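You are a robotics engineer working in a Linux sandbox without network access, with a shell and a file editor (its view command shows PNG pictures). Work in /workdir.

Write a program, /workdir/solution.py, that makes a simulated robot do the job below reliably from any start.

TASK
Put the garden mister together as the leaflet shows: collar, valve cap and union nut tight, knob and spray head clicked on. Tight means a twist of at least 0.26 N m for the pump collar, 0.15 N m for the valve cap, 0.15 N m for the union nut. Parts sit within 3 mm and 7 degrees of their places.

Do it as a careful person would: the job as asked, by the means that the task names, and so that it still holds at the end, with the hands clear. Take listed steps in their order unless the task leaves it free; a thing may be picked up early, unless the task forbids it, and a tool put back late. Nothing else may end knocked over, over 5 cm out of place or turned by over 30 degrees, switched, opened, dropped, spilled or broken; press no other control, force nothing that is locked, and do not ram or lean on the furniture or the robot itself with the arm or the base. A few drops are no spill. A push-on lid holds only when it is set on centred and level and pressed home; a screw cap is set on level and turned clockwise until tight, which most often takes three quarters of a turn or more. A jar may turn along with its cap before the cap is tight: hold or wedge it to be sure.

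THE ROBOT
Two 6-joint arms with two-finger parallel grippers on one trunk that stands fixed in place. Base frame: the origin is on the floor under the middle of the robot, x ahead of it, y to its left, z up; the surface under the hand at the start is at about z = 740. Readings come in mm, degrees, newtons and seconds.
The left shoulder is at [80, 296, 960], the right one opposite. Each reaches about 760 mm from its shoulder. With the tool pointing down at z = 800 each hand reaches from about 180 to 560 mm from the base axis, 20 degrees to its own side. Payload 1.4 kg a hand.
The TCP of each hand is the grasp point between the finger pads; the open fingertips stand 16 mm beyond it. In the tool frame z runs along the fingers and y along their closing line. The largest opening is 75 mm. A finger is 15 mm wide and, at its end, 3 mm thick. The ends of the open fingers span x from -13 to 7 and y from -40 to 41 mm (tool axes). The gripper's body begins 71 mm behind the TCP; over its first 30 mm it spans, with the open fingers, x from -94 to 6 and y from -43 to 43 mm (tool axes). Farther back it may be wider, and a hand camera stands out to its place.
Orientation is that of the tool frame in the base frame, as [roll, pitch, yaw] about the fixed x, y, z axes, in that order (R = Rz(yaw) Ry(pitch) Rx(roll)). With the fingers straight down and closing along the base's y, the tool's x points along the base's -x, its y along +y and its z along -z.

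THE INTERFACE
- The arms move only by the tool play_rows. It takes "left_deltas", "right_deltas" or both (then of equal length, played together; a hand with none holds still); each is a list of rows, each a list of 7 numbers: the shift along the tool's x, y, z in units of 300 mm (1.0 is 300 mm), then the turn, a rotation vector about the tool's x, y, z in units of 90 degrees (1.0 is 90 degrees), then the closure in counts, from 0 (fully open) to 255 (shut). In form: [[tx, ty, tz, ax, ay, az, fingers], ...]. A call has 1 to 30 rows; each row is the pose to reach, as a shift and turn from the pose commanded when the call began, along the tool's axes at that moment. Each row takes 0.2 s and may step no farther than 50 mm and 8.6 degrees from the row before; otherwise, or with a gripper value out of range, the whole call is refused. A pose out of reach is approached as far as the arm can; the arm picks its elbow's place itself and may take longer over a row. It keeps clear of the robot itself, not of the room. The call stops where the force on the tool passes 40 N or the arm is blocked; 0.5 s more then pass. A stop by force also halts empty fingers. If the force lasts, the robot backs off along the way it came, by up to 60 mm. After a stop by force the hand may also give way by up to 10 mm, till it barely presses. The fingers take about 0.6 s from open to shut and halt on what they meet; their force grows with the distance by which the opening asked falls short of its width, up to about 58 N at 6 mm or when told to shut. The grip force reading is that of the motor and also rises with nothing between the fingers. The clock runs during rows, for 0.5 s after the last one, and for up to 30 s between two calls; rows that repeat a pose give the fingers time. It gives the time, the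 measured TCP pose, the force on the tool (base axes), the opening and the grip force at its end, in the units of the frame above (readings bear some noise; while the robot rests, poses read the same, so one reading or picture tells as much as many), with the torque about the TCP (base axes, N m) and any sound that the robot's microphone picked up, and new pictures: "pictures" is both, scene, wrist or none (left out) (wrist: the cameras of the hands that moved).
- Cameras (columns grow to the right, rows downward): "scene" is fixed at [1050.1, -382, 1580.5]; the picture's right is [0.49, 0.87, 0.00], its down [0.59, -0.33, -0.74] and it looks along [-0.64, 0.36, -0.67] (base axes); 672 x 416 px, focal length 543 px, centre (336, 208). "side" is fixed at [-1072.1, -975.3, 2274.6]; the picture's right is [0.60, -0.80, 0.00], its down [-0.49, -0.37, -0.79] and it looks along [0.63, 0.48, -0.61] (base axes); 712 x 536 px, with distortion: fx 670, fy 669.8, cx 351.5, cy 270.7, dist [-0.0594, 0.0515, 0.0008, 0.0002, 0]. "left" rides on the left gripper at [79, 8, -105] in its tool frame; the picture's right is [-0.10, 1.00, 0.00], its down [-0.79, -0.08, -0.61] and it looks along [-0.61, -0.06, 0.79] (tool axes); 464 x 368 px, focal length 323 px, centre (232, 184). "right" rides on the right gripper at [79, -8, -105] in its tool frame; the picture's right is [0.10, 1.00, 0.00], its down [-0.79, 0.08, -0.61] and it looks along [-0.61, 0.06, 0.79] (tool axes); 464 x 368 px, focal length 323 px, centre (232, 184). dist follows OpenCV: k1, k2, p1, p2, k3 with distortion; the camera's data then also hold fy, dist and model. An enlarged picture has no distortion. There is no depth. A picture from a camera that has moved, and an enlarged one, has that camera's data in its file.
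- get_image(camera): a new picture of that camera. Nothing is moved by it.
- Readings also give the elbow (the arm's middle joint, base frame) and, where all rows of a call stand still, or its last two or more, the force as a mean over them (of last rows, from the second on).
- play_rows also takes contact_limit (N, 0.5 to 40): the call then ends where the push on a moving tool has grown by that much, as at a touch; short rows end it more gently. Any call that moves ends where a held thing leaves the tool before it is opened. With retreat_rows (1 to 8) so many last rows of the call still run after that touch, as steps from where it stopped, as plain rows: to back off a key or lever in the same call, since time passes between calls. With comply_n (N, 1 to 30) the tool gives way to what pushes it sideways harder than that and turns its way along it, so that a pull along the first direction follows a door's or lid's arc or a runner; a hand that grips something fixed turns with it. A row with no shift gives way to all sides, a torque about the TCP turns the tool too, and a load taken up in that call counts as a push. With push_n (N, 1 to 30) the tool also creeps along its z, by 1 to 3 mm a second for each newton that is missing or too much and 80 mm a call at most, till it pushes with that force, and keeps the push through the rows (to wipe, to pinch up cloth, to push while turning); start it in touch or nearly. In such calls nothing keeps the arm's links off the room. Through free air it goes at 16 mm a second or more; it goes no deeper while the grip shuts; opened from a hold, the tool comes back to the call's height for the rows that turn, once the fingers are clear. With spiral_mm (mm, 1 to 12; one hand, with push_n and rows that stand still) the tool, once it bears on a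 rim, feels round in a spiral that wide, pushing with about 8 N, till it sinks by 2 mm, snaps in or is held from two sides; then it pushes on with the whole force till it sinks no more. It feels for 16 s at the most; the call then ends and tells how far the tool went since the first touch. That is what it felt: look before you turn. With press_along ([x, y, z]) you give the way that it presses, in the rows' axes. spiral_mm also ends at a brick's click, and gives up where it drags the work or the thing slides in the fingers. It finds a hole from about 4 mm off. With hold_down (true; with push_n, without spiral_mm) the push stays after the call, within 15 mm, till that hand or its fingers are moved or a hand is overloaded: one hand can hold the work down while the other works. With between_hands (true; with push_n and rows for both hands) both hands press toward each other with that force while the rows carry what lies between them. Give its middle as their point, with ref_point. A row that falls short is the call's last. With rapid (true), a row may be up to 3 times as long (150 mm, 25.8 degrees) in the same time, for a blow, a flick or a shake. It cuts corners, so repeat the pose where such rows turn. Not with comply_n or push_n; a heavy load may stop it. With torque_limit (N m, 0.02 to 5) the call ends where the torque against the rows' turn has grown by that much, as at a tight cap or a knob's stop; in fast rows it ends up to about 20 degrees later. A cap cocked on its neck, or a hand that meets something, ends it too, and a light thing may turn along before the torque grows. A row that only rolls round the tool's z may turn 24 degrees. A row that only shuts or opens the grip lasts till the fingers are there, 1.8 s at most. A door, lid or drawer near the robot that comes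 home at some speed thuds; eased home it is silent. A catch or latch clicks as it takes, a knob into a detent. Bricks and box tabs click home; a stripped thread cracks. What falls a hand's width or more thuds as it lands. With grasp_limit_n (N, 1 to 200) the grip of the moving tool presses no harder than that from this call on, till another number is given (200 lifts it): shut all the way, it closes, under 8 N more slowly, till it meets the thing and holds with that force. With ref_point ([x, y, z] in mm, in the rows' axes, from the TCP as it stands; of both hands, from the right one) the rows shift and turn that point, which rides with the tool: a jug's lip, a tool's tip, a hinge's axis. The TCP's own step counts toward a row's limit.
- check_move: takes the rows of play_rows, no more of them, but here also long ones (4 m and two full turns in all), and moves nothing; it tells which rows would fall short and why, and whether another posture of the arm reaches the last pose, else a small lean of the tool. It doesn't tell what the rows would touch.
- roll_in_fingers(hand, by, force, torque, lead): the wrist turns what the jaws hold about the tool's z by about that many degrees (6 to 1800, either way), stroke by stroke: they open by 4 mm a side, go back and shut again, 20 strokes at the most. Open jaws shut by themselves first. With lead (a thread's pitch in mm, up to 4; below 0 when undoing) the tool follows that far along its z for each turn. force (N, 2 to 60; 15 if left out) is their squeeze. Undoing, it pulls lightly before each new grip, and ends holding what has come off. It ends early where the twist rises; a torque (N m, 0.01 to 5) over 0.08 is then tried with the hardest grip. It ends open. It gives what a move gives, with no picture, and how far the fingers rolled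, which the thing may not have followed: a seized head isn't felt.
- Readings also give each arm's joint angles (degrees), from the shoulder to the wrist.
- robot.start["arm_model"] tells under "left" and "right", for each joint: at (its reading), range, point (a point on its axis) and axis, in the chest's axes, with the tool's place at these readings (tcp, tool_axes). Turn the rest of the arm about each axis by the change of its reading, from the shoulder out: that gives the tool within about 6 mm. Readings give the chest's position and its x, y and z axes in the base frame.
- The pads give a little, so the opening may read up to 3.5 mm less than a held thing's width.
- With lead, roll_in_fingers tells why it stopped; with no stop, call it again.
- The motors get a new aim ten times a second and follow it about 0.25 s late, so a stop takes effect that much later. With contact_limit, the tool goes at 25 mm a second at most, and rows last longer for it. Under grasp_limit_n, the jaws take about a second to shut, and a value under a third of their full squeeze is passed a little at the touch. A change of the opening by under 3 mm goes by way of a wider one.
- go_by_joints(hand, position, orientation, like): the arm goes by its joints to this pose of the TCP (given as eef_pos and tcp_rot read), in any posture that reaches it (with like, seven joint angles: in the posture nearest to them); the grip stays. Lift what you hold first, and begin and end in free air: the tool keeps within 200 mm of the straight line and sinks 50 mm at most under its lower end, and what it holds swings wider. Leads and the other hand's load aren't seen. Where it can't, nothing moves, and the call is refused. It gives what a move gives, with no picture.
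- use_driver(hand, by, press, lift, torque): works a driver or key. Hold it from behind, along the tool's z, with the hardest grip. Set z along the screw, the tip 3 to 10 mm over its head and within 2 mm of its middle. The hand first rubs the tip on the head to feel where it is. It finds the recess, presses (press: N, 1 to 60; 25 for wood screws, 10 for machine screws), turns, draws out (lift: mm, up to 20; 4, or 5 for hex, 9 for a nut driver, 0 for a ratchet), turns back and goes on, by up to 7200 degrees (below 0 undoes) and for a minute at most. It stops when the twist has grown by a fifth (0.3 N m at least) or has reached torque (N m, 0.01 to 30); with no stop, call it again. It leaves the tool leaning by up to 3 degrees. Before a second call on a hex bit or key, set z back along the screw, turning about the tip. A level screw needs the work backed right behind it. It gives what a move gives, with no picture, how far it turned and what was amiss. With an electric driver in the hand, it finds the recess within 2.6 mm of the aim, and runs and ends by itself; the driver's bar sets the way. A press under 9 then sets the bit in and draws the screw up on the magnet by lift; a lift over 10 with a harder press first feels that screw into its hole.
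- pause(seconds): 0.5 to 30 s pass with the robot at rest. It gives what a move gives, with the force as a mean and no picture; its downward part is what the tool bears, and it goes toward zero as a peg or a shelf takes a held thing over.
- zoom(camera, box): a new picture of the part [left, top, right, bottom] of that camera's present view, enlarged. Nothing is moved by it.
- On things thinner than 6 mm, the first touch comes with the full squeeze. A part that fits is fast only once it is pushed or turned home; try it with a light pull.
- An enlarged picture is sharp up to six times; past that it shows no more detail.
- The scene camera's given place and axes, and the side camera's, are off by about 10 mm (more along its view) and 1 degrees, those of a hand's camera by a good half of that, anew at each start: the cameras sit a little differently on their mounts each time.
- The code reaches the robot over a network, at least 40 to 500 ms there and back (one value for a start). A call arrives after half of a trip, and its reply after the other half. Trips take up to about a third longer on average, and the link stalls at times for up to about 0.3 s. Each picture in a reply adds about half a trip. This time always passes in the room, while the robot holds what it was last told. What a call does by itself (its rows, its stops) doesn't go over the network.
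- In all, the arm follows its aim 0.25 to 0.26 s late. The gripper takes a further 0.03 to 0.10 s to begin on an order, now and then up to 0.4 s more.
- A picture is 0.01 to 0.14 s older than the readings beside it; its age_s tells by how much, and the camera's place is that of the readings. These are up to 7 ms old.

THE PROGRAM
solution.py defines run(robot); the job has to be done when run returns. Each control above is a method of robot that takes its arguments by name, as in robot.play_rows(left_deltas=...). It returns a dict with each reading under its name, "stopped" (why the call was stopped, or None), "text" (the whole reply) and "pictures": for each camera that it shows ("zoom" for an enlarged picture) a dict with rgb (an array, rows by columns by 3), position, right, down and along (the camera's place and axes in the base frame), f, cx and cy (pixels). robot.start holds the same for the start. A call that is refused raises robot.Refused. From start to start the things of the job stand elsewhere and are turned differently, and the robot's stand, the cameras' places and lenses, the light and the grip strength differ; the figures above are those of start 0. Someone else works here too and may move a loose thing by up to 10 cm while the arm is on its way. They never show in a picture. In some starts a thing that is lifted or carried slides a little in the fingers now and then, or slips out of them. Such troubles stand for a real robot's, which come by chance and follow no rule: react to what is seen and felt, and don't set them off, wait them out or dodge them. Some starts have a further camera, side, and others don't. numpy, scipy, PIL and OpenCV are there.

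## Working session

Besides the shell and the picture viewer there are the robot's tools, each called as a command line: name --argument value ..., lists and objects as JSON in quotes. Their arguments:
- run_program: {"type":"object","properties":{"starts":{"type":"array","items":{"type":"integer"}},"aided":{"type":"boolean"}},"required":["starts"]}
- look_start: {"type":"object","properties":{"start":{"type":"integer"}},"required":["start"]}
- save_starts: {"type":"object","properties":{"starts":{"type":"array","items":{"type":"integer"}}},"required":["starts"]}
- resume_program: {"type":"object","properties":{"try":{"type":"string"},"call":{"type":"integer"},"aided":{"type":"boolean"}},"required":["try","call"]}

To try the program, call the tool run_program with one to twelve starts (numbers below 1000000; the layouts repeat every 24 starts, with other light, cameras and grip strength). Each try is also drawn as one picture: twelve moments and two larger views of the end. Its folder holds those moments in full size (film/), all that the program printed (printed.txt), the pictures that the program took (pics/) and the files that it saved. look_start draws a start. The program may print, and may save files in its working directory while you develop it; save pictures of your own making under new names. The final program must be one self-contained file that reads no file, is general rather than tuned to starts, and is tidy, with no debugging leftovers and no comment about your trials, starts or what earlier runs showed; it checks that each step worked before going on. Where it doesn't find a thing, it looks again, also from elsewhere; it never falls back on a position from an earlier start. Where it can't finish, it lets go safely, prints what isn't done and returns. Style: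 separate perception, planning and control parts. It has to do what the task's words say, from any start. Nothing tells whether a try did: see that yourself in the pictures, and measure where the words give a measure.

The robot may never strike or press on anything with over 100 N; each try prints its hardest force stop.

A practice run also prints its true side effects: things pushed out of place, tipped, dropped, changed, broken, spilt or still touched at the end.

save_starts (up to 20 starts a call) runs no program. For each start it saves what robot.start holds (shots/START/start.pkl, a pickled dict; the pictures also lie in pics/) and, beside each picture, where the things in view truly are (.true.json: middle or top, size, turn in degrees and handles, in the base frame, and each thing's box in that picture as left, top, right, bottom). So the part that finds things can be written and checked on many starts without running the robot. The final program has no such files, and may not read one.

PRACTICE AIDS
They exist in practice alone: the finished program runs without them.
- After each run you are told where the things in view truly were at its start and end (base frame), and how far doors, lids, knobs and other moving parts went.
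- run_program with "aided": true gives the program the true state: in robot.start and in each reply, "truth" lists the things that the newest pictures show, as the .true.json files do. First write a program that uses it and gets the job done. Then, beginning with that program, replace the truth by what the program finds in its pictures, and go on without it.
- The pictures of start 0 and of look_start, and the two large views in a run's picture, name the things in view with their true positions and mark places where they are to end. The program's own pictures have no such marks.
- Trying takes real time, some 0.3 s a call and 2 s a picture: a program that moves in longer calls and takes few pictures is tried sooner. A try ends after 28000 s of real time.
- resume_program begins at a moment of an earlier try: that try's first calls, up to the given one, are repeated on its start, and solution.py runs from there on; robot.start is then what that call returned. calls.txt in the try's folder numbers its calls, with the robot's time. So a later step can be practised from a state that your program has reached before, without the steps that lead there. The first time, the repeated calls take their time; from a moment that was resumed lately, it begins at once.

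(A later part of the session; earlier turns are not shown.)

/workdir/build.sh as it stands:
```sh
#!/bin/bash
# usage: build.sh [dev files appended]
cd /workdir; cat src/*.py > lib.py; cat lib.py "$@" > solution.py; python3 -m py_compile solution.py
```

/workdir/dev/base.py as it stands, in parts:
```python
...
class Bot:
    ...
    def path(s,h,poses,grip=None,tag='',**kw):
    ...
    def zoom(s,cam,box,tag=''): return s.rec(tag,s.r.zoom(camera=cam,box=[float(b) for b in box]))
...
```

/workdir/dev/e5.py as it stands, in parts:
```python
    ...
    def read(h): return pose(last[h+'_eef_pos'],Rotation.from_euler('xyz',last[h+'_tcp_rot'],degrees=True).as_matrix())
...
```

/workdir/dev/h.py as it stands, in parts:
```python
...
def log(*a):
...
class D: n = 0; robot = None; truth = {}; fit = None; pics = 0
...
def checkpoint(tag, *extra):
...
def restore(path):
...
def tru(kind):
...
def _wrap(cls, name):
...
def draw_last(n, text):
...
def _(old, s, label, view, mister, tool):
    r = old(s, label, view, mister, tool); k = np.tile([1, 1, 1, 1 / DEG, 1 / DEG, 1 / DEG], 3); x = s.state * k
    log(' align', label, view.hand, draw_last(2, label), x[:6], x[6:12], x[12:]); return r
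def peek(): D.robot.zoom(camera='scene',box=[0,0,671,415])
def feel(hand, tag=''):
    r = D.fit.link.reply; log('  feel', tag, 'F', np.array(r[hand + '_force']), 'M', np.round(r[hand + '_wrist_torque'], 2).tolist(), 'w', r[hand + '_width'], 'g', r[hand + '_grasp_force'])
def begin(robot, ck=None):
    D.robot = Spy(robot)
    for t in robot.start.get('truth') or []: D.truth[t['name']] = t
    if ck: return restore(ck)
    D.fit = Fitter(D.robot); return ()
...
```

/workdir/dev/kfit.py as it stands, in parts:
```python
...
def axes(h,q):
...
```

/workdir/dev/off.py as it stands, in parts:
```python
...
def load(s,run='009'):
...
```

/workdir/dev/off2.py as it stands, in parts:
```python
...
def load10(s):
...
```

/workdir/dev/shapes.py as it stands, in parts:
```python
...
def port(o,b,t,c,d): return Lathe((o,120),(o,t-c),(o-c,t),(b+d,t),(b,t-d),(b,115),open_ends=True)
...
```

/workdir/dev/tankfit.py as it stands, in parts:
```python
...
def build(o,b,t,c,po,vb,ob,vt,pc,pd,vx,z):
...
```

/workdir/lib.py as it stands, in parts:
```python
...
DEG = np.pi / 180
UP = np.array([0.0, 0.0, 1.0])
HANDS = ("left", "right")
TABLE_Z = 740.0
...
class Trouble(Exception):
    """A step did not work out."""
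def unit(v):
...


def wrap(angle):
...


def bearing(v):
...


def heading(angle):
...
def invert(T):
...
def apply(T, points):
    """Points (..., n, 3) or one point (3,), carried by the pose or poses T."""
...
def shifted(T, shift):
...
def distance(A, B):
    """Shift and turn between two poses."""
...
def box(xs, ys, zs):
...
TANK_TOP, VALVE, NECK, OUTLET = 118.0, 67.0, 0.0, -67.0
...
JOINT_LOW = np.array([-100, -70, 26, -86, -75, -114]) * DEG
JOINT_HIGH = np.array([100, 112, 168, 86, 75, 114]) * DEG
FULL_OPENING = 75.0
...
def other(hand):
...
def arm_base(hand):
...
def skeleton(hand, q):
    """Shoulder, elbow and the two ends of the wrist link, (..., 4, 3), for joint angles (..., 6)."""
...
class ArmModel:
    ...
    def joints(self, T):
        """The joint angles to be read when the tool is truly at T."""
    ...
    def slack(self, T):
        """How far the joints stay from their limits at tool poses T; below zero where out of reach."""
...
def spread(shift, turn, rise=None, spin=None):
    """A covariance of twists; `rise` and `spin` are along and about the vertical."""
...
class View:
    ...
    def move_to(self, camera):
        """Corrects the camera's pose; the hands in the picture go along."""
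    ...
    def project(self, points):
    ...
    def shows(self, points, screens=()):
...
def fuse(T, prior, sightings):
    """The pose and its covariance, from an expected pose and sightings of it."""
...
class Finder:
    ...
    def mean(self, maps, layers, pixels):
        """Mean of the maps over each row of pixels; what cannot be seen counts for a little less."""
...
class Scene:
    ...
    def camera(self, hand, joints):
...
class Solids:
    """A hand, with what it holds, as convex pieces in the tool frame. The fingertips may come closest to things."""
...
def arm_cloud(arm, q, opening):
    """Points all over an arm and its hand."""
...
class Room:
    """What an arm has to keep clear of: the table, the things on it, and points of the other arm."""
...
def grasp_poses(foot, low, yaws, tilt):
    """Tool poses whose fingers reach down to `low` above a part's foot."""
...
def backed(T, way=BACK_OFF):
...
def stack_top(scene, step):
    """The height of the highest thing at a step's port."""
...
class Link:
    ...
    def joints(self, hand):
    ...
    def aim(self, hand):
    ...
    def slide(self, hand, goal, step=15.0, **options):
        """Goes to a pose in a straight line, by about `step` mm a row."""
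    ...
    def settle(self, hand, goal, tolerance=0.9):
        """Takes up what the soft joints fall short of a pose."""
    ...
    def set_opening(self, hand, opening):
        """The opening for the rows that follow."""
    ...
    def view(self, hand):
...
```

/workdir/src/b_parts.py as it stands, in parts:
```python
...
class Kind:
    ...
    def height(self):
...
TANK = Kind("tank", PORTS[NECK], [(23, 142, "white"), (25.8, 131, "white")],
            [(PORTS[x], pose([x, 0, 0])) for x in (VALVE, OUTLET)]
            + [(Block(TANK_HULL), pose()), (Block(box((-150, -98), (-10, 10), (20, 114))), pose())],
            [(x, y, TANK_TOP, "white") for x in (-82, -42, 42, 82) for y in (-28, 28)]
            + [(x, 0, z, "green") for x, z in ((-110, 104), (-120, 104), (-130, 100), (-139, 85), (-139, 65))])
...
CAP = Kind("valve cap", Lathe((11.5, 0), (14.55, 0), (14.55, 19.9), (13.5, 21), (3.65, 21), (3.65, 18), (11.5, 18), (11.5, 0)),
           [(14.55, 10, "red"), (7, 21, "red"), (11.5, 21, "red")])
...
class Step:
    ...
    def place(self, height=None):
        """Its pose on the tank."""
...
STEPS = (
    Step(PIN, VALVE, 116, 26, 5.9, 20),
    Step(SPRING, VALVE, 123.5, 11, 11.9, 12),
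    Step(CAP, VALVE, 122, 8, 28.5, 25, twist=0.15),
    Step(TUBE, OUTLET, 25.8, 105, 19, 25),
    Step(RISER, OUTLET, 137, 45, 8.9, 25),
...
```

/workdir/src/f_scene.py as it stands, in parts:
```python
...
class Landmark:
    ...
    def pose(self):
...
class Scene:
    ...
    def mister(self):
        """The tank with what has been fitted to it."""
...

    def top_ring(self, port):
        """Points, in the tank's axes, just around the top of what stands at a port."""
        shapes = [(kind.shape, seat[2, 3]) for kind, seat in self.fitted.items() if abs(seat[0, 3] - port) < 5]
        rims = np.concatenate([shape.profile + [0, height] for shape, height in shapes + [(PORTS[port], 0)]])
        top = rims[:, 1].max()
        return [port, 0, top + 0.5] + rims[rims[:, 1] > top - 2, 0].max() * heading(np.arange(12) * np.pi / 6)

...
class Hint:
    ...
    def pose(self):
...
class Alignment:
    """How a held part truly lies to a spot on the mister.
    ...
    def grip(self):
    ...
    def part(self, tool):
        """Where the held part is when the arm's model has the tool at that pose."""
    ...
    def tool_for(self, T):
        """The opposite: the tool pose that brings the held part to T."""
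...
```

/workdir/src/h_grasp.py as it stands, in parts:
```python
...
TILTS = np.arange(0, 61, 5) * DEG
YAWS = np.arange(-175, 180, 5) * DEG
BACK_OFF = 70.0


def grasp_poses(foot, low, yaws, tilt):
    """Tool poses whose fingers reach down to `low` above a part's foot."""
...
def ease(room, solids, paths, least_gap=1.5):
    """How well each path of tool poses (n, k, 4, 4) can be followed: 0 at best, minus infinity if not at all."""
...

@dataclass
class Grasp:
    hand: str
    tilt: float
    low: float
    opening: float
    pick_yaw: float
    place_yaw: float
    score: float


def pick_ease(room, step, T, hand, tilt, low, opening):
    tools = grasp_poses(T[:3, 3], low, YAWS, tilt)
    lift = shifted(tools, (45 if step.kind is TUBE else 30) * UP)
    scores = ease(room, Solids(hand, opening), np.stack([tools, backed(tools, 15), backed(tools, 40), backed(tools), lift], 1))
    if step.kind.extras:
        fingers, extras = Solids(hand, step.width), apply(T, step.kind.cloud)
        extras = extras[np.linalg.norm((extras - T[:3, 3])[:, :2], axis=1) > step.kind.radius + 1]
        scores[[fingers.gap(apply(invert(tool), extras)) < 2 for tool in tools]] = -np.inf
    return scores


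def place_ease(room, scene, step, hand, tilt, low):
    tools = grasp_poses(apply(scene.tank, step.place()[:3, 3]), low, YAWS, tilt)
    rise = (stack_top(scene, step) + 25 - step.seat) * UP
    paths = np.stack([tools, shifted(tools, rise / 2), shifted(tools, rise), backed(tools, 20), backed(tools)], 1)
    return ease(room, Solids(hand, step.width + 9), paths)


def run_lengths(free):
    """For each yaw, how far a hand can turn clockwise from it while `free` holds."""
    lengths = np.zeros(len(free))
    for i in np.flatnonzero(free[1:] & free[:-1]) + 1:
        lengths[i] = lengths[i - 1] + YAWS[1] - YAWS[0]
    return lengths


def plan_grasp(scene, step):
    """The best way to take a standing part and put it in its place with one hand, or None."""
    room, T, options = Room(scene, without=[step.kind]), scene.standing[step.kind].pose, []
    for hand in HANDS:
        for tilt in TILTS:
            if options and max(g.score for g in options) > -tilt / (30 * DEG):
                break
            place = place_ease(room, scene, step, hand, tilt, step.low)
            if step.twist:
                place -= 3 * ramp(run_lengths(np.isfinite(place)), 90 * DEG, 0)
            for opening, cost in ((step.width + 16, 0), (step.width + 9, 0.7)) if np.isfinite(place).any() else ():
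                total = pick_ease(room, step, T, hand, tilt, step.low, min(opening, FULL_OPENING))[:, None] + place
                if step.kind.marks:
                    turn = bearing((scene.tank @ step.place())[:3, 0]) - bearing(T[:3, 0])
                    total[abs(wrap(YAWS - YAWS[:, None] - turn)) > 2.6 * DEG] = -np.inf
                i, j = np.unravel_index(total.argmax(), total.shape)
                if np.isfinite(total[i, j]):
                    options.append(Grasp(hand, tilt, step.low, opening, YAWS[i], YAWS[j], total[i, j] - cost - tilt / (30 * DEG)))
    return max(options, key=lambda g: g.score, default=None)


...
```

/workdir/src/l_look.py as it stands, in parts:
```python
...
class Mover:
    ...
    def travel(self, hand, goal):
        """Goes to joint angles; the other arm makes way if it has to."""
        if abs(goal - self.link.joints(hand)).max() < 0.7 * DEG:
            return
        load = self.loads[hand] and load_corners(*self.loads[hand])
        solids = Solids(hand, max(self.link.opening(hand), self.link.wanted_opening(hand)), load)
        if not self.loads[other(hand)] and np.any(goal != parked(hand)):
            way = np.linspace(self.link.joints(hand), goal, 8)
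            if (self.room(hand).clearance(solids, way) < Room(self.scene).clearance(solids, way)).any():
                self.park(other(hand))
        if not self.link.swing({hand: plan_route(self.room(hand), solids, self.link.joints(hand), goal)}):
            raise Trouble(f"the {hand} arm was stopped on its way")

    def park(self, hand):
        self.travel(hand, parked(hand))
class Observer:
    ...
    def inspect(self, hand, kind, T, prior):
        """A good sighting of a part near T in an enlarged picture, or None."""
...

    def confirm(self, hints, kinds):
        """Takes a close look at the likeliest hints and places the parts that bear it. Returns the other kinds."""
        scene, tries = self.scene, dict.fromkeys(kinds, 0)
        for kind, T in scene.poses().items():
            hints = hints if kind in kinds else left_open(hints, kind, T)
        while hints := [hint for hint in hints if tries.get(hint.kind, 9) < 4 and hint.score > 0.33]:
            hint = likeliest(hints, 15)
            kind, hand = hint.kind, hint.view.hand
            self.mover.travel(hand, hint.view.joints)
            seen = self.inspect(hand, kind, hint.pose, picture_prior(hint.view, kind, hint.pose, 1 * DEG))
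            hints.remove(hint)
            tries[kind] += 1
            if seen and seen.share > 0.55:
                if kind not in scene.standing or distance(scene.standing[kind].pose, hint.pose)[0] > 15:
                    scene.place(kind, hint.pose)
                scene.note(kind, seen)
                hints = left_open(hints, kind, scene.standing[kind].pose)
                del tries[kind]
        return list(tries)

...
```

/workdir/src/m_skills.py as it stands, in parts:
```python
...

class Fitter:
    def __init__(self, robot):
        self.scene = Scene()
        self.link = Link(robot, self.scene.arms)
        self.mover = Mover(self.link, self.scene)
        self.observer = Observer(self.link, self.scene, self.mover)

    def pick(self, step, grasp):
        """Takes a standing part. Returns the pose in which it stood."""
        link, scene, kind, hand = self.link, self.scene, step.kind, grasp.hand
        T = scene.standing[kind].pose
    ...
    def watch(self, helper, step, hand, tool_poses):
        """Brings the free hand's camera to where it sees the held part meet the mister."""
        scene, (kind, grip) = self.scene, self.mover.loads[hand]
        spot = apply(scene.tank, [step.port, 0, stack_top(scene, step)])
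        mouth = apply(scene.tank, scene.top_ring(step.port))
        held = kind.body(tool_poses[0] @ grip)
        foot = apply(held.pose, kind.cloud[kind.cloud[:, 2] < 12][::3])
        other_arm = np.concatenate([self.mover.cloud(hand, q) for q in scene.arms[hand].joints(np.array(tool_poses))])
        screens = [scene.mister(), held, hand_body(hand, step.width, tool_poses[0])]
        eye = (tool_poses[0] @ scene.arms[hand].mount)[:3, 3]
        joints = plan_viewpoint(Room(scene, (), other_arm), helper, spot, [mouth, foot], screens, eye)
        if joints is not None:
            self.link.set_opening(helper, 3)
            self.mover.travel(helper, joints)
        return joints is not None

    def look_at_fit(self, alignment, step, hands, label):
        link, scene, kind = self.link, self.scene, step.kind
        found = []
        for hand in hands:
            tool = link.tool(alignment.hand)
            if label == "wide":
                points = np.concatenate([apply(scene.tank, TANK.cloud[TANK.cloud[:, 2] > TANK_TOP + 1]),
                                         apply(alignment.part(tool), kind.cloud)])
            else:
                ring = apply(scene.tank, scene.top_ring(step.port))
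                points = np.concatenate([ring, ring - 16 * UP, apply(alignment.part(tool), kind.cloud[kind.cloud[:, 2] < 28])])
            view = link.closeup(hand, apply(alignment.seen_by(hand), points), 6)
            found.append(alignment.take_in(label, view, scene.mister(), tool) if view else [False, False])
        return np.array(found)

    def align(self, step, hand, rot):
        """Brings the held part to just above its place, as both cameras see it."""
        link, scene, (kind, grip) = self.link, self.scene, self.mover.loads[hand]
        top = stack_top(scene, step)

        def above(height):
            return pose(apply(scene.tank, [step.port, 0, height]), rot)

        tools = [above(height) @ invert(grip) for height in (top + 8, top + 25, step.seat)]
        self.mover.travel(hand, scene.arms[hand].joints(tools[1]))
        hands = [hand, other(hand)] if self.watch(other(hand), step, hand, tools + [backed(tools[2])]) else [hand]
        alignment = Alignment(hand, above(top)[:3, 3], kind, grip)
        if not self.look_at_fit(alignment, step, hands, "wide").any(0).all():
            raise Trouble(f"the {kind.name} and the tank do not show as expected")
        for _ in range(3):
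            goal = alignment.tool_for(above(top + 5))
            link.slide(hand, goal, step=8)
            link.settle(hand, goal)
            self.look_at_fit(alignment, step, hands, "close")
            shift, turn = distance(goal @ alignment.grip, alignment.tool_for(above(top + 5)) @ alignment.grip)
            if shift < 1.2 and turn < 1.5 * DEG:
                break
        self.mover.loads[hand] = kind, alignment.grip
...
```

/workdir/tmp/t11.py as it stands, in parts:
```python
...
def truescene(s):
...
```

```bash
cd /workdir && python3 - <<'EOF'
def sub(path, a, b, count=1):
    s=open(path).read(); assert a in s, (path,a[:50]); open(path,'w').write(s.replace(a,b,count))
sub('src/l_look.py','''    def confirm(self''','''    def follow_tank(self, hand, shift, spin):
        """Finds the mister near its last place. Returns its pose as this hand's camera has it, or None."""
        prior = spread(shift, 0.4 * DEG, 1.5, spin)
        seen = self.inspect(hand, TANK, self.scene.tank, prior)
        if not seen:
            return None
        T = fuse(self.scene.tank, prior, [seen])[0]
        top = apply(T, 135 * UP)
        self.scene.place(TANK, pose([*top[:2], TABLE_Z], T[:3, :3]))
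        return T

    def confirm(self''')
sub('src/l_look.py','''            raise Trouble(f"the {hand} arm was stopped on its way")
''','''            raise Trouble(f"the {hand} arm was stopped on its way")
        self.link.aims[hand] = self.link.joints(hand)
''')
s=open('src/m_skills.py').read()
a=s.index('    def align(')
s=s[:a]+'''    def align(self, alignment, step, hands, goal):
        """Brings the held part to a pose on the mister, as both cameras see it."""
        link, hand = self.link, alignment.hand
        for _ in range(4):
            tool = alignment.tool_for(goal)
            link.slide(hand, tool, step=8)
            link.settle(hand, tool)
            self.look_at_fit(alignment, step, hands, goal[2, 3])
            shift, turn = distance(alignment.part(link.tool(hand)), goal)
            if shift < 1.2 and turn < 1.5 * DEG:
                break
        link.settle(hand, alignment.tool_for(goal), 0.7)

    def sink(self, alignment, height):
        """Lowers the held part's foot to a height. Returns by how much it falls short."""
        link, hand = self.link, alignment.hand

        def excess():
            return alignment.part(link.tool(hand))[2, 3] - TABLE_Z - height

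        link.slide(hand, shifted(link.aim(hand), -excess() * UP), step=3 if excess() < 20 else 5, contact_limit=9)
        return excess() + 0.3 * max(link.force(hand)[2] - 1.5, 0)

    def insert(self, step, hand, rot):
        """Lowers the held part into its place. Returns how it lies to the mister."""
        link, scene, (kind, grip) = self.link, self.scene, self.mover.loads[hand]
        top = stack_top(scene, step)

        def above(height):
            return pose(apply(scene.tank, [step.port, 0, height]), rot)

        tools = [above(height) @ invert(grip) for height in (step.gates[0] + 8, top + 25, step.seat)]
        self.mover.travel(hand, scene.arms[hand].joints(tools[1]))
        hands = [hand, other(hand)] if self.watch(other(hand), step, hand, tools + [backed(tools[2])]) else [hand]
        alignment = Alignment(hand, above(step.gates[0])[:3, 3], kind, grip)
        if not self.look_at_fit(alignment, step, hands, "wide").any(0).all():
            raise Trouble(f"the {kind.name} and the tank do not show as expected")
        if top > step.gates[0] + 1:
            link.slide(hand, alignment.tool_for(above(top + 8)), step=8)
        end = step.seat + step.rest
        for gate in step.gates:
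            for nudge in NUDGES:
                self.align(alignment, step, hands, shifted(above(gate + 5), nudge))
                if self.sink(alignment, max(gate - 5, end - 1)) < 3:
                    break
                link.slide(hand, alignment.tool_for(above(gate + 6)), step=5)
            else:
                raise Trouble(f"the {kind.name} does not go in")
        self.mover.loads[hand] = kind, alignment.grip
        if self.sink(alignment, end - 1) > 4:
            raise Trouble(f"the {kind.name} does not go down to its seat")
        return alignment

    def let_go(self, hand, opening):
        self.link.press(hand, 0) if self.link.pushes[hand].any() else None
        self.link.grip(hand, opening)
        self.mover.loads[hand] = None

    def withdraw(self, hand):
        self.link.slide(hand, backed(self.link.aim(hand)))

    def turn(self, step, hand, centre, sweep):
        """Turns the gripped part clockwise while pressing on it. Returns how far, and whether it is tight."""
        link, start, wanted = self.link, self.link.tool(hand), TIGHTENING * step.twist

        def done():
            return -wrap(bearing(link.tool(hand)[:3, 1]) - bearing(start[:3, 1]))

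        link.press(hand, SCREW_PRESS)
        careful = 0
        while sweep - done() > 2 * DEG:
            angle = min(3 * DEG if careful else 45 * DEG, sweep - done())
            whole = link.circle(hand, centre, -angle, THREAD_PITCH * angle / (2 * np.pi), 3 * DEG,
                                push=link.push_for(hand, SCREW_PRESS), torque_limit=2.0 if careful else 0.2)
            twist = link.twist(hand, centre)
            if twist > wanted:
                return done(), True
            if not whole:
                if not link.reply["stopped"]:
                    break
                link.press(hand, SCREW_PRESS)
            careful = 5 if twist > 0.13 or not whole else max(careful - 1, 0)
        return done(), False

    def screw(self, step):
        """Screws down a part that rests on its thread, stroke by stroke. Pressing on it keeps the tank from turning."""
        link, scene, kind = self.link, self.scene, step.kind
        stroke = plan_stroke(scene, step, SCREW_PRESS)
        if not stroke:
            raise Trouble(f"no hand can turn the {kind.name}")
        hand, opening, total = stroke.hand, min(step.width + 12, FULL_OPENING), 0.0

        def tool_at(tank):
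            return grasp_poses(apply(tank, scene.fitted[kind][:3, 3]), step.low, stroke.first_yaw, stroke.tilt)

        self.mover.park(other(hand))
        link.set_opening(hand, opening)
        self.mover.travel(hand, scene.arms[hand].joints(backed(tool_at(scene.tank))))
        while total < 5 * 2 * np.pi:
            tank = self.observer.follow_tank(hand, 3, 3 * DEG)
            if tank is None:
                raise Trouble("the tank is not where it was")
            link.slide(hand, tool_at(tank), step=10)
            link.settle(hand, tool_at(tank))
            if not step.width - 5 < link.grip(hand, 0, grasp_limit_n=step.squeeze) < step.width + 3:
                raise Trouble(f"the fingers did not close on the {kind.name}")
            centre = apply(tank, scene.fitted[kind][:3, 3])
            angle, tight = self.turn(step, hand, centre, stroke.first_yaw - stroke.last_yaw)
            self.let_go(hand, opening)
            total += angle
            scene.fitted[kind] = step.place(max(step.rest - THREAD_PITCH * total / (2 * np.pi), 0))
            if tight:
                self.withdraw(hand)
                return total
            link.circle(hand, centre, angle, step=7 * DEG)
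        raise Trouble(f"the {kind.name} does not get tight")
'''
s=s.replace('''

class Fitter:''','''
NUDGES = [np.zeros(3)] * 2 + list(1.1 * heading(np.arange(6) * 2 * np.pi / 3 + np.arange(6) // 3 * np.pi / 3))
SCREW_PRESS = 12.0
TIGHTENING = 2.2


class Fitter:''',1)
s=s.replace("ring = apply(scene.tank, scene.top_ring(step.port))\n","ring = alignment.spot + (label - 5 - alignment.spot[2]) * UP + max(kind.radius, 12) * heading(np.arange(8) * np.pi / 4)\n")
s=s.replace('''        spot = apply(scene.tank, [step.port, 0, stack_top(scene, step)])
        mouth = apply(scene.tank, scene.top_ring(step.port))
''','''        spot = apply(scene.tank, [step.port, 0, step.gates[0]])
        mouth = apply(scene.tank, scene.top_ring(step.port, step.gates[0] + 1))
''')
open('src/m_skills.py','w').write(s)
sub('src/f_scene.py','''    def top_ring(self, port):
        """Points, in the tank's axes, just around the top of what stands at a port."""''','''    def top_ring(self, port, below=np.inf):
        """Points, in the tank's axes, just around the highest rim at a port."""''')
sub('src/f_scene.py','''        top = rims[:, 1].max()
''','''        rims = rims[rims[:, 1] < below]
        top = rims[:, 1].max()
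''')
sub('src/b_parts.py','(188, 135)','(210, 135)')
sub('src/b_parts.py','(153.8, 136)','(136,)')
s=open('dev/h.py').read()
s=s.replace("log(' align', label, view.hand, draw_last(2, label), x[:6], x[6:12], x[12:])","log(' align', str(label)[:5], view.hand, draw_last(2, str(label)[:5]), x[:6], x[6:12], x[12:])")
s=s.replace("def begin(","""@_wrap(Fitter, 'sink')
def _(old, s, al, height):
    r = old(s, al, height); feel(al.hand, f'sink {height:.0f} short {r:.1f}'); return r
@_wrap(Link, 'twist')
def _(old, s, hand, centre):
    r = old(s, hand, centre); log(f'   twist {r:.2f} yaw {bearing(s.tool(hand)[:3, 1]) / DEG:.0f} F', s.force(hand), s.pushes[hand]); return r
def begin(""")
s=s.replace("    if ck: return restore(ck)","    if ck:\n        extra = restore(ck); L = D.fit.link; L.reply = robot.start\n        if not hasattr(L, 'pushes'): L.aims = {x: L.joints(x) for x in HANDS}; L.pushes = {x: np.zeros(3) for x in HANDS}\n        return extra")
s=s.replace("def peek(): D.robot.zoom(camera='scene',box=[0,0,671,415])","def peek(*kinds): D.robot.get_image(camera='scene'); log('truth', *[(k.name, tru(k)) for k in kinds])")
open('dev/h.py','w').write(s)
EOF
cat > dev/x3.py <<'EOF'
@_wrap(Fitter,'turn')
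def _(old,s,step,hand,centre,sweep):
    r=old(s,step,hand,centre,sweep); log('turned',round(r[0]/DEG),r[1]); peek(step.kind,TANK); return r
@guarded
def run(robot):
    begin(robot,'/workdir/runs/013_start2/ck_cap.pkl'); f=D.fit; link,scene=f.link,f.scene; st=STEPS[2]
    scene.fitted[CAP]=st.place(st.rest); log(plan_stroke(scene,st,12))
    log(f.screw(st)/DEG); checkpoint('cap_tight')
EOF
./build.sh dev/h.py dev/x3.py
```

```text
(no output)
```

resume_program --try "013_start2" --call 138 --aided true

```text
start 2: the program ran to its end; ended at 489 s after 168 calls; force stops 0; side effects: none; picture: runs/022_start2/film.png
truly, at the start (base frame, mm): garden mister tank middle [518.0, -31.0, 811.0], turned -85.0 degrees; neck seal middle [551.0, 233.0, 748.0], turned 152.0 degrees; pump barrel middle [433.0, 473.0, 790.0], turned -135.0 degrees; pump plunger middle [391.0, 303.0, 811.0], turned 125.0 degrees; guide bush middle [336.0, -40.0, 752.0], turned -175.0 degrees; valve pin middle [358.0, -111.0, 759.0], turned -105.0 degrees; valve spring middle [385.0, -36.0, 750.0], turned 85.0 degrees; dip tube middle [585.0, -270.0, 802.0], turned -90.0 degrees; riser pipe middle [472.0, -188.0, 777.0], turned 29.0 degrees; pump collar middle [353.0, 61.0, 755.0], turned 77.0 degrees; pump knob middle [306.0, 327.0, 755.0], turned 17.0 degrees; valve cap middle [679.0, -488.0, 751.0], turned 5.0 degrees; union nut middle [482.0, -420.0, 757.0], turned 58.0 degrees; spray head middle [537.0, -416.0, 759.0], turned -157.0 degrees; parts tray middle [485.0, -340.0, 757.0], turned -90.0 degrees; parts tray middle [485.0, 290.0, 746.0], turned -90.0 degrees
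truly, at the end (base frame, mm): garden mister tank middle [610.0, -89.0, 811.0], turned -154.0 degrees; neck seal middle [551.0, 233.0, 748.0], turned 152.0 degrees; pump barrel middle [433.0, 473.0, 790.0], turned -135.0 degrees; pump plunger middle [391.0, 303.0, 811.0], turned 125.0 degrees; guide bush middle [336.0, -40.0, 752.0], turned -175.0 degrees; valve pin middle [526.0, -131.0, 875.0], turned 178.0 degrees; valve spring middle [526.0, -131.0, 873.0], turned -86.0 degrees; dip tube middle [585.0, -270.0, 802.0], turned -90.0 degrees; riser pipe middle [472.0, -188.0, 777.0], turned 29.0 degrees; pump collar middle [353.0, 61.0, 755.0], turned 77.0 degrees; pump knob middle [306.0, 327.0, 755.0], turned 17.0 degrees; valve cap middle [526.0, -130.0, 876.0], turned 130.0 degrees; union nut middle [482.0, -420.0, 757.0], turned 58.0 degrees; spray head middle [537.0, -416.0, 759.0], turned -157.0 degrees; parts tray middle [485.0, -340.0, 757.0], turned -90.0 degrees; garden mister leaflet middle [805.0, -18.0, 873.0], turned -101.0 degrees

    raise Trouble("the tank is not where it was")
<run_path>.Trouble: the tank is not where it was
```

```bash
cd /workdir && cat runs/022_start2/log.txt | sed 's/np.float64//g;s/garden mister//' | cut -c1-150 | head -70
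```

```text
[138] Stroke(hand='right', tilt=(0.4363323129985824), first_yaw=(1.2217304763960306), last_yaw=(-0.5235987755982988), score=(-1.379610496288862))
[141] inspect right tank [527.3 -59.6 739.9] 0.63/0.8 [3.4 2.2 2.1]
[148]    twist 0.02 yaw 115 F [-0.6 -0.2 12.6] [  0.2   0.6 -12.6]
[149]    twist 0.04 yaw 71 F [-0.2 -1.   9.8] [ -0.2   0.4 -12.2]
[150]    twist 0.01 yaw 60 F [ 0.2 -1.  11.6] [ -0.4  -0.4 -13.9]
[150] turned 100 False
[151] truth ('valve cap', ([532.0, -122.0, 881.0], [870.0, 891.0], -60.0, 0)) ('tank', ([519.0, -29.0, 811.0], [740.0, 882.0], -82.0, 0))
[155] inspect right tank [531. -59. 740.] 0.65/0.6 [-0.4 -0.6  1.3]
[161]    twist 0.01 yaw 116 F [-1.2  0.  11.9] [  1.6   0.  -10.9]
[162]    twist 0.02 yaw 71 F [ 0.7  0.1 12.4] [  0.6   0.  -11. ]
[163]    twist 0.02 yaw 60 F [-0.2  0.7 10. ] [  1.2   0.1 -10.6]
[163] turned 100 False
[164] truth ('valve cap', ([531.0, -123.0, 880.0], [869.0, 891.0], -160.0, 0)) ('tank', ([519.0, -29.0, 811.0], [740.0, 882.0], -83.0, 0))
[168] inspect right tank [530.9 -61.4 740. ] 0.65/0.6 [-0.2  1.2  1.2]
[175]    twist 0.04 yaw 116 F [ 2.7  0.7 14.6] [ -1.1  -0.8 -12.7]
[176]    twist 0.03 yaw 71 F [-1.  -0.5  7.7] [  1.   -0.2 -10.6]
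[177]    twist 0.04 yaw 60 F [-1.   0.1 11.8] [  0.2  -0.6 -14.1]
[177] turned 100 False
[178] truth ('valve cap', ([532.0, -123.0, 880.0], [869.0, 890.0], 99.0, 0)) ('tank', ([519.0, -30.0, 811.0], [740.0, 882.0], -82.0, 0))
[182] inspect right tank [531.1 -62.  740. ] 0.66/0.6 [-0.3  0.7  1.5]
[189]    twist 0.00 yaw 116 F [-1.5 -0.4 10. ] [  1.4   0.6 -12.6]
[190]    twist 0.01 yaw 71 F [-0.5 -0.2 12. ] [  0.2   0.3 -14.2]
[191]    twist 0.03 yaw 60 F [-0.3  0.  12.2] [ -0.2   0.2 -14.2]
[191] turned 100 False
[192] truth ('valve cap', ([531.0, -124.0, 879.0], [868.0, 890.0], -1.0, 0)) ('tank', ([519.0, -31.0, 811.0], [740.0, 882.0], -82.0, 0))
[196] inspect right tank [531.1 -63.  740. ] 0.67/0.6 [-1.9  0.4  1.3]
[203]    twist 0.06 yaw 116 F [ 0.8  0.5 14.8] [ -0.6   0.3 -12.6]
[204]    twist 0.05 yaw 71 F [-2.3 -0.7  7. ] [  0.    0.7 -10.4]
[205]    twist 0.03 yaw 60 F [ 1.  -1.4 11.9] [ -1.8   0.2 -14.4]
[205] turned 100 False
[206] truth ('valve cap', ([528.0, -126.0, 878.0], [868.0, 889.0], -99.0, 0)) ('tank', ([516.0, -33.0, 811.0], [740.0, 882.0], -83.0, 0))
[210] inspect right tank [529.3 -64.4 740. ] 0.67/0.6 [-1.2  0.   1.2]
[217]    twist 0.04 yaw 116 F [ 0.6 -1.4 10.7] [  0.7   0.6 -10.9]
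[218]    twist 0.01 yaw 70 F [-0.7  0.   8. ] [  1.2  -0.6 -11.9]
[219]    twist -0.00 yaw 61 F [-0.2  0.5 11.9] [  0.6  -0.6 -15.1]
[219] turned 100 False
[220] truth ('valve cap', ([528.0, -127.0, 878.0], [867.0, 889.0], 161.0, 0)) ('tank', ([516.0, -34.0, 811.0], [740.0, 882.0], -83.0, 0))
[224] inspect right tank [528.3 -66.1 740. ] 0.67/0.6 [-0.6  0.8  1. ]
[231]    twist 0.03 yaw 116 F [ 0.3 -0.3 11.5] [ -2.   -0.2 -11.3]
[232]    twist 0.05 yaw 71 F [ 0.5  0.1 12.4] [ -1.8  -0.4 -11.7]
[233]    twist -0.00 yaw 60 F [ 2.8  3.  14.4] [ -1.4  -0.3 -11.4]
[233] turned 100 False
[234] truth ('valve cap', ([528.0, -128.0, 877.0], [867.0, 888.0], 60.0, 0)) ('tank', ([516.0, -35.0, 811.0], [740.0, 882.0], -83.0, 0))
[238] inspect right tank [528.  -67.1 740. ] 0.68/0.6 [-0.2  0.8  1.3]
[245]    twist 0.04 yaw 115 F [ 0.8  0.  15.8] [ -1.   -0.4 -13.9]
[246]    twist 0.07 yaw 70 F [-0.8 -1.2  9.3] [ -0.3  -0.4 -10.9]
[247]    twist 0.04 yaw 61 F [ 1.6  1.1 10.5] [ -1.   -1.4 -13. ]
[247] turned 100 False
[248] truth ('valve cap', ([528.0, -128.0, 877.0], [866.0, 887.0], -37.0, 0)) ('tank', ([516.0, -35.0, 811.0], [740.0, 882.0], -83.0, 0))
[252] inspect right tank [528.1 -67.9 740. ] 0.67/0.6 [0.3 0.7 1.5]
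[256]    twist 0.05 yaw 116 F [-2.6 -1.1 10.5] [  1.    0.5 -11.8]
[257]    twist 0.02 yaw 71 F [ 2.   1.4 14.1] [ -1.   -0.4 -13. ]
[258]    twist 0.08 yaw 60 F [-2.7 -1.   9.4] [  0.6   0.7 -11.4]
[258] turned 100 False
[259] truth ('valve cap', ([528.0, -130.0, 876.0], [866.0, 887.0], -138.0, 0)) ('tank', ([516.0, -36.0, 811.0], [740.0, 882.0], -83.0, 0))
[263] inspect right tank [528.7 -68.9 740. ] 0.67/0.6 [-1.1  1.   1.6]
[268]   !! stopped in row 6 (right hand): the torque grew by the amount asked; the commanded pose is now the measured one right joints allow a turn ab
[268]    twist -0.07 yaw 148 F [-2.7 -0.7 -0.4] [0. 0. 0.]
[272]    twist 0.20 yaw 147 F [ 3.   0.3 14.5] [-1.8 -1.  -9. ]
[273]    twist 0.20 yaw 144 F [-1.  -0.2 10.6] [ 0.6 -0.8 -7. ]
[274]    twist 0.20 yaw 141 F [ 0.8  0.5 13.2] [-0.2 -1.  -8.2]
[275]    twist 0.22 yaw 138 F [-1.5 -0.5  9.2] [ 0.5 -0.6 -7.2]
[276]    twist 0.18 yaw 135 F [-0.3  0.7 11.6] [-0.7 -1.  -9.4]
[277]    twist 0.23 yaw 132 F [ 1.2 -0.1 15.2] [-1.  -0.4 -9.8]
[278]    twist 0.15 yaw 129 F [-1.8 -0.4  9.7] [ 0.  -0.5 -7.2]
[279]    twist 0.18 yaw 126 F [ 2.4  1.  13.5] [-1.4 -0.8 -9. ]
[280]    twist 0.20 yaw 123 F [-0.6  0.3  9.9] [ 0.5  0.  -7.8]
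[281]    twist 0.22 yaw 120 F [ 0.1 -0.4 13.4] [ 0.   0.2 -9.5]
[282]    twist 0.20 yaw 117 F [ 0.7  0.2 12.3] [ 0.1 -0.1 -8.4]
[283]    twist 0.20 yaw 114 F [-0.1  0.3  9. ] [ 0.6  0.1 -8.2]
```

```bash
cd /workdir
rm -f tmp/v.png; python3 tmp/mont.py tmp/v.png 3 0.9 $(ls runs/022_start2/ov/* | head -2) $(ls runs/013_start2/ov/* | sed -n '46,49p'); python3 - <<'EOF'
import json,glob
for s in range(12):
    d=json.load(open(sorted(glob.glob(f'/workdir/shots/{s}/pics/*scene*.true.json'))[0])); d=d if isinstance(d,list) else d['things']
    print(s,[(t['centre'][:2],t['yaw']) for t in d if 'tank' in t['name']],end=' ')
EOF
```

```text
0 [([437.0, 165.0], 14.0)] 1 [([585.0, -3.0], -78.0)] 2 [([518.0, -31.0], -85.0)] 3 [([504.0, 45.0], 98.0)] 4 [([460.0, 42.0], 52.0)] 5 [([552.0, -38.0], 74.0)] 6 [([568.0, 52.0], -91.0)] 7 [([532.0, 22.0], -172.0)] 8 [([509.0, -25.0], -89.0)] 9 [([528.0, 47.0], -83.0)] 10 [([479.0, 29.0], 155.0)] 11 [([455.0, 101.0], -93.0)] 
```

View /workdir/tmp/v.png

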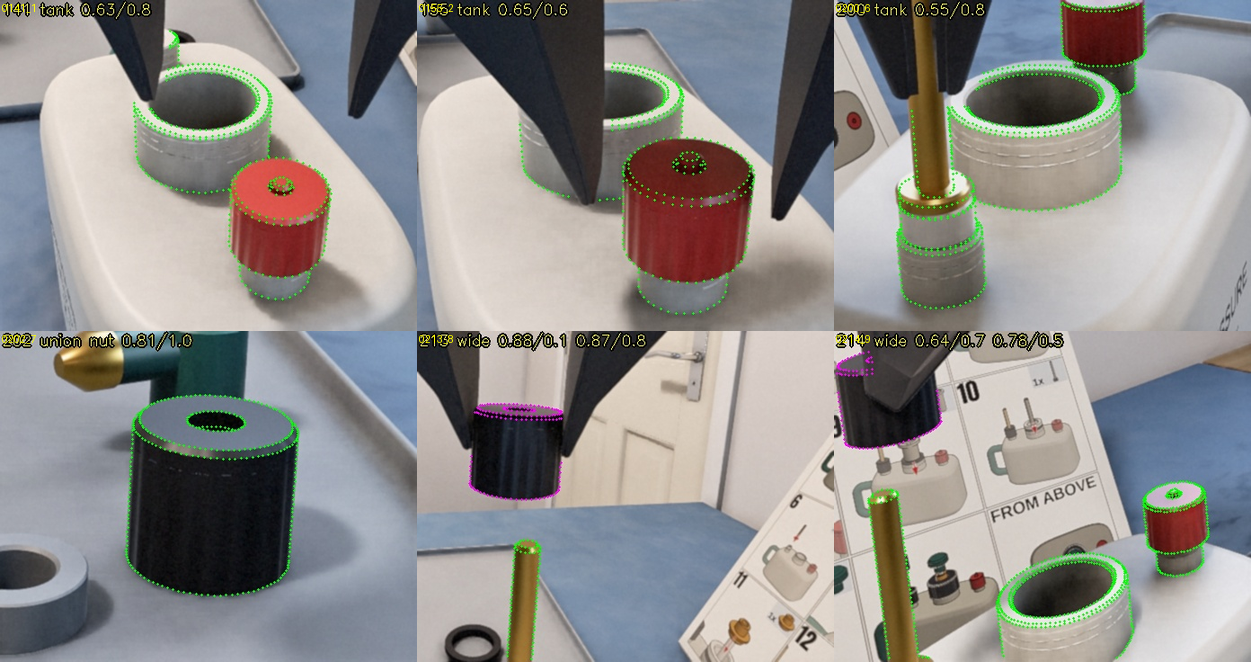

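```bash
cd /workdir && cat tmp/t11.py; python3 - <<'EOF'
import json,numpy as np
p=json.load(open('/workdir/start0/pics/000_scene.json'))
def ray(u,v): return np.array(p['along'])+(u-p['cx'])/p['f']*np.array(p['right'])+(v-p['cy'])/p['f']*np.array(p['down'])
for n,(u,v,z) in dict(ring=(301.5,328,752),tubetop=(325,326.5,861),nut=(226,366,769)).items():
    r=ray(u,v); print(n,np.array(p['position'])+r*(z-p['position'][2])/r[2])
EOF
python3 - <<'EOF'
def sub(path, a, b, count=1):
    s=open(path).read(); assert a in s, (path,a[:50]); open(path,'w').write(s.replace(a,b,count))
s=open('/workdir/src/h_grasp.py').read()
a,b=s.index('@dataclass\nclass Stroke'),s.index('def plan_grasp')
s=s[:a]+'''@dataclass
class Pinning:
    """Shut fingers that bear on a spot on top of the tank, given in the tank's axes."""

    hand: str
    spot: np.ndarray
    yaw: float
    tilt: float

    def tool(self, tank):
        return grasp_poses(apply(tank, self.spot), 0, self.yaw, self.tilt)


@dataclass
class Stroke:
    """A sweep of one hand, clockwise from one yaw to another, while the other hand pins the tank down."""

    hand: str
    tilt: float
    first_yaw: float
    last_yaw: float
    pinning: Pinning
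    score: float


def can_press(arm, tools, force):
    aims = bent(arm.hand, arm.joints(tools), -force * UP)
    return (np.minimum(aims - JOINT_LOW, JOINT_HIGH - aims).min(-1) > 3 * DEG) & (arm.slack(tools) > 4 * DEG)


def plan_pinnings(room, scene, step, hand):
    """For each spot far from a step's port, the pinning that leaves most room for the other arm."""
    arm, solids, port = scene.arms[hand], Solids(hand, 0), apply(scene.tank, step.place()[:3, 3])
    others_way = np.linspace(port + 60 * UP, (port + arm_base(other(hand))) / 2 + 220 * UP, 6)
    yaws, tilts = (a.ravel() for a in np.meshgrid(YAWS[::2], TILTS[2:-1]))
    found = []
    for spot in PINNING_SPOTS[abs(PINNING_SPOTS[:, 0] - step.port) > 70]:
        tools = np.concatenate([grasp_poses(apply(scene.tank, spot), 0, YAWS[::2], tilt) for tilt in TILTS[2:-1]])
        points = np.concatenate([apply(tools, solids.corners[32:]), skeleton(hand, arm.joints(tools))[:, 1:]], 1)
        gaps = np.linalg.norm(points[:, :, None] - others_way, axis=-1)
        scores = np.where(can_press(arm, tools, PINNING_FORCE), -np.log(np.mean(gaps ** -6.0, (1, 2))) / 6 - 0.2 * tilts, -np.inf)
        for i in np.argsort(-scores)[:np.isfinite(scores).sum()]:
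            if np.isfinite(ease(room, solids, shifted(tools[i], np.outer([6, 20, 50], UP))[None], 5)):
                found.append((scores[i], Pinning(hand, spot, yaws[i], tilts[i])))
                break
    return [pinning for _, pinning in sorted(found, key=lambda f: -f[0])[:2]]


def plan_stroke(scene, step):
    """The best sweep with which to screw a part down, or None."""
    options = []
    for hand in HANDS:
        arm, solids = scene.arms[hand], Solids(hand, min(step.width + 12, FULL_OPENING))
        for pinning in plan_pinnings(Room(scene), scene, step, other(hand)):
            helper = scene.arms[pinning.hand]
            room = Room(scene, [step.kind], arm_cloud(helper, helper.joints(pinning.tool(scene.tank)), 0))
            for tilt in TILTS[:-1]:
                if options and max(stroke.score for stroke in options) > -tilt / (40 * DEG):
                    break
                tools = grasp_poses(apply(scene.tank, step.place()[:3, 3]), step.low, YAWS, tilt)
                scores = ease(room, solids, np.stack([tools, backed(tools, 20), backed(tools)], 1), 3)
                scores[~can_press(arm, tools, SCREWING_FORCE)] = -np.inf
                for i in np.flatnonzero(np.isfinite(scores)):
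                    for j in range(max(i - 24, 0), i - 3):
                        score = 0.5 * scores[j:i + 1].min() - 120 * DEG / (YAWS[i] - YAWS[j]) + 1 - tilt / (40 * DEG)
                        options += [Stroke(hand, tilt, YAWS[i], YAWS[j], pinning, score)] * bool(np.isfinite(score))
    return max(options, key=lambda stroke: stroke.score, default=None)


'''+s[b:]
s=s.replace("BACK_OFF = 70.0\n","BACK_OFF = 70.0\nPINNING_SPOTS = np.concatenate([box((-77, 77), (-29, 29), (TANK_TOP,)), box((-40, 40), (-33, 33), (TANK_TOP,))])\nPINNING_FORCE, SCREWING_FORCE = 13.0, 5.0\n")
open('/workdir/src/h_grasp.py','w').write(s)
EOF
```

```text
import sys; sys.path.insert(0,'/workdir/dev')
from off2 import *
import os
def truescene(s):
    f=f'/workdir/tmp/furn{s}.pkl'
    scene,V,Z,TP=load10(s)
    if not os.path.exists(f):
        F=[Finder(v) for v in V]; calibrate(scene,F,[h for x in F for h in hints_in(x,KINDS)])
        pickle.dump(({h:a.errors for h,a in scene.arms.items()},scene.trays,scene.leaflet,{k.name:m.state for k,m in scene.standing.items()}),open(f,'wb'))
    e,scene.trays,scene.leaflet,st=pickle.load(open(f,'rb'))
    m=np.median([st[k.name][:3]-TP[k][:3,3] for k in KINDS if k.name in st],0)*[1,1,0]
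    for h in HANDS: scene.arms[h].errors=e[h]
    for k in KINDS:
        scene.place(k,shifted(TP[k],m))
        if k.name in st and np.linalg.norm(st[k.name][:2]-scene.standing[k].state[:2])<8: scene.standing[k].state[:2]=st[k.name][:2]
        else: print('   off',k.name)
    scene.tube_holder=scene.standing[TUBE].pose
    return scene
if __name__=='__main__':
  for s in map(int,sys.argv[1:]):
    scene=truescene(s); out=[]; t=time.time()
    for st in STEPS:
        g=plan_grasp(scene,st); out.append(st.kind.name.split()[-1][:4]+':'+(f'{g.hand[0]}{g.tilt/DEG:.0f}/{g.score:.1f}' if g else 'NONE'))
        del scene.standing[st.kind]; scene.fitted[st.kind]=st.place()
    print(s,f'{time.time()-t:.0f}s',' '.join(out),flush=True)
ring [ 510.11645472 -152.1168296   752.        ]
tubetop [ 596.79348781 -148.57380296  861.        ]
nut [ 527.59994831 -301.63208281  769.        ]
```

```bash
cd /workdir && rm -f tmp/v.png; python3 - <<'EOF'
import sys; sys.path.insert(0,'/workdir/tmp'); sys.path.insert(0,'/workdir')
from t11 import *
ims=[]
for s in (0,2,5,7):
    scene=truescene(s); _,V,Z,TP=load10(s); tray=scene.trays[1]
    x,y=np.meshgrid(np.arange(-170,170.),np.arange(-135,135.),indexing='ij'); P=apply(tray,np.stack([x,y,0*x+8],-1).reshape(-1,3))
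    best=None
    for v in V:
        v.move_to(scene.camera(v.hand,v.joints)); ok=v.shows(P[::53]).mean()*unit(v.eye-tray[:3,3])[2]
        if best is None or ok>best[0]: best=ok,v
    v=best[1]; im=cv2.remap(v.image,v.project(P).reshape(*x.shape,2).astype(np.float32),None,cv2.INTER_LINEAR)
    print(s,apply(invert(tray),scene.tube_holder[:3,3]).round(),tray[:2,3].round()); ims.append(im)
cv2.imwrite('/workdir/tmp/v.png',np.hstack(ims)[...,::-1])
EOF
(python3 - <<'EOF' > tmp/a.txt 2>&1 &
import sys; sys.path.insert(0,'/workdir/tmp'); sys.path.insert(0,'/workdir')
import subprocess; subprocess.run('./build.sh',cwd='/workdir')
EOF
); sleep 2; cat > tmp/t16.py <<'EOF'
import sys; sys.path.insert(0,'/workdir/tmp'); sys.path.insert(0,'/workdir')
from t11 import *
for s in map(int,sys.argv[1:]):
    scene=truescene(s); out=[]; t=time.time()
    for st in STEPS:
        del scene.standing[st.kind]; scene.fitted[st.kind]=st.place(st.rest)
        if st.twist:
            g=plan_stroke(scene,st); out.append(st.kind.name.split()[-1][:4]+':'+(f'{g.hand[0]}{g.tilt/DEG:.0f} {(g.first_yaw-g.last_yaw)/DEG:.0f} {g.score:.1f} ({g.pinning.spot[0]:.0f},{g.pinning.tilt/DEG:.0f})' if g else 'NONE'))
    print(s,f'{time.time()-t:.0f}s',' '.join(out),flush=True)
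EOF
python3 tmp/t16.py 0 1 2 3 4 5 > tmp/a.txt 2>&1 & python3 tmp/t16.py 6 7 8 9 10 11 > tmp/b.txt 2>&1; wait; cat tmp/a.txt tmp/b.txt | grep -v off | tail -20
```

```text
0 [100.  71.   4.] [ 481. -228.]
2 [101.  70.   4.] [ 496. -345.]
5 [99. 70.  4.] [ 475. -339.]
7 [102.  72.   4.] [ 490. -222.]
0 10s cap:l25 70 -1.5 (-77,55) nut:r40 95 -1.3 (77,55) coll:NONE
1 6s cap:r40 100 -1.3 (-77,55) nut:l40 95 -1.3 (77,55) coll:NONE
2 8s cap:r30 110 -0.9 (-77,55) nut:l35 95 -1.2 (77,55) coll:r55 20 -6.9 (-77,55)
3 8s cap:l20 115 -0.6 (-77,55) nut:r35 110 -1.0 (77,55) coll:l55 40 -4.1 (-77,55)
4 10s cap:l40 80 -1.8 (-77,10) nut:r35 120 -0.9 (77,55) coll:l55 35 -4.7 (-77,55)
5 8s cap:l40 95 -1.4 (-77,55) nut:r35 120 -1.0 (77,55) coll:NONE
6 6s cap:r40 105 -1.3 (-77,55) nut:l35 100 -1.2 (77,55) coll:r55 20 -6.7 (-77,55)
7 8s cap:r35 110 -1.1 (-77,55) nut:l50 50 -2.8 (77,55) coll:r55 40 -4.2 (-77,55)
8 9s cap:r30 110 -1.0 (-77,55) nut:l35 105 -1.1 (77,55) coll:r55 25 -5.7 (-77,55)
9 7s cap:r35 100 -1.1 (-77,55) nut:l35 115 -1.0 (77,55) coll:NONE
10 9s cap:l25 120 -0.7 (-77,55) nut:r35 90 -1.3 (77,55) coll:l55 50 -3.1 (-77,55)
11 11s cap:r40 120 -1.1 (-77,10) nut:l30 120 -0.9 (77,55) coll:r55 40 -3.8 (-77,55)[ WARN:0@1.778] global loadsave.cpp:1063 imwrite_ Unsupported depth image for selected encoder is fallbacked to CV_8U.
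```

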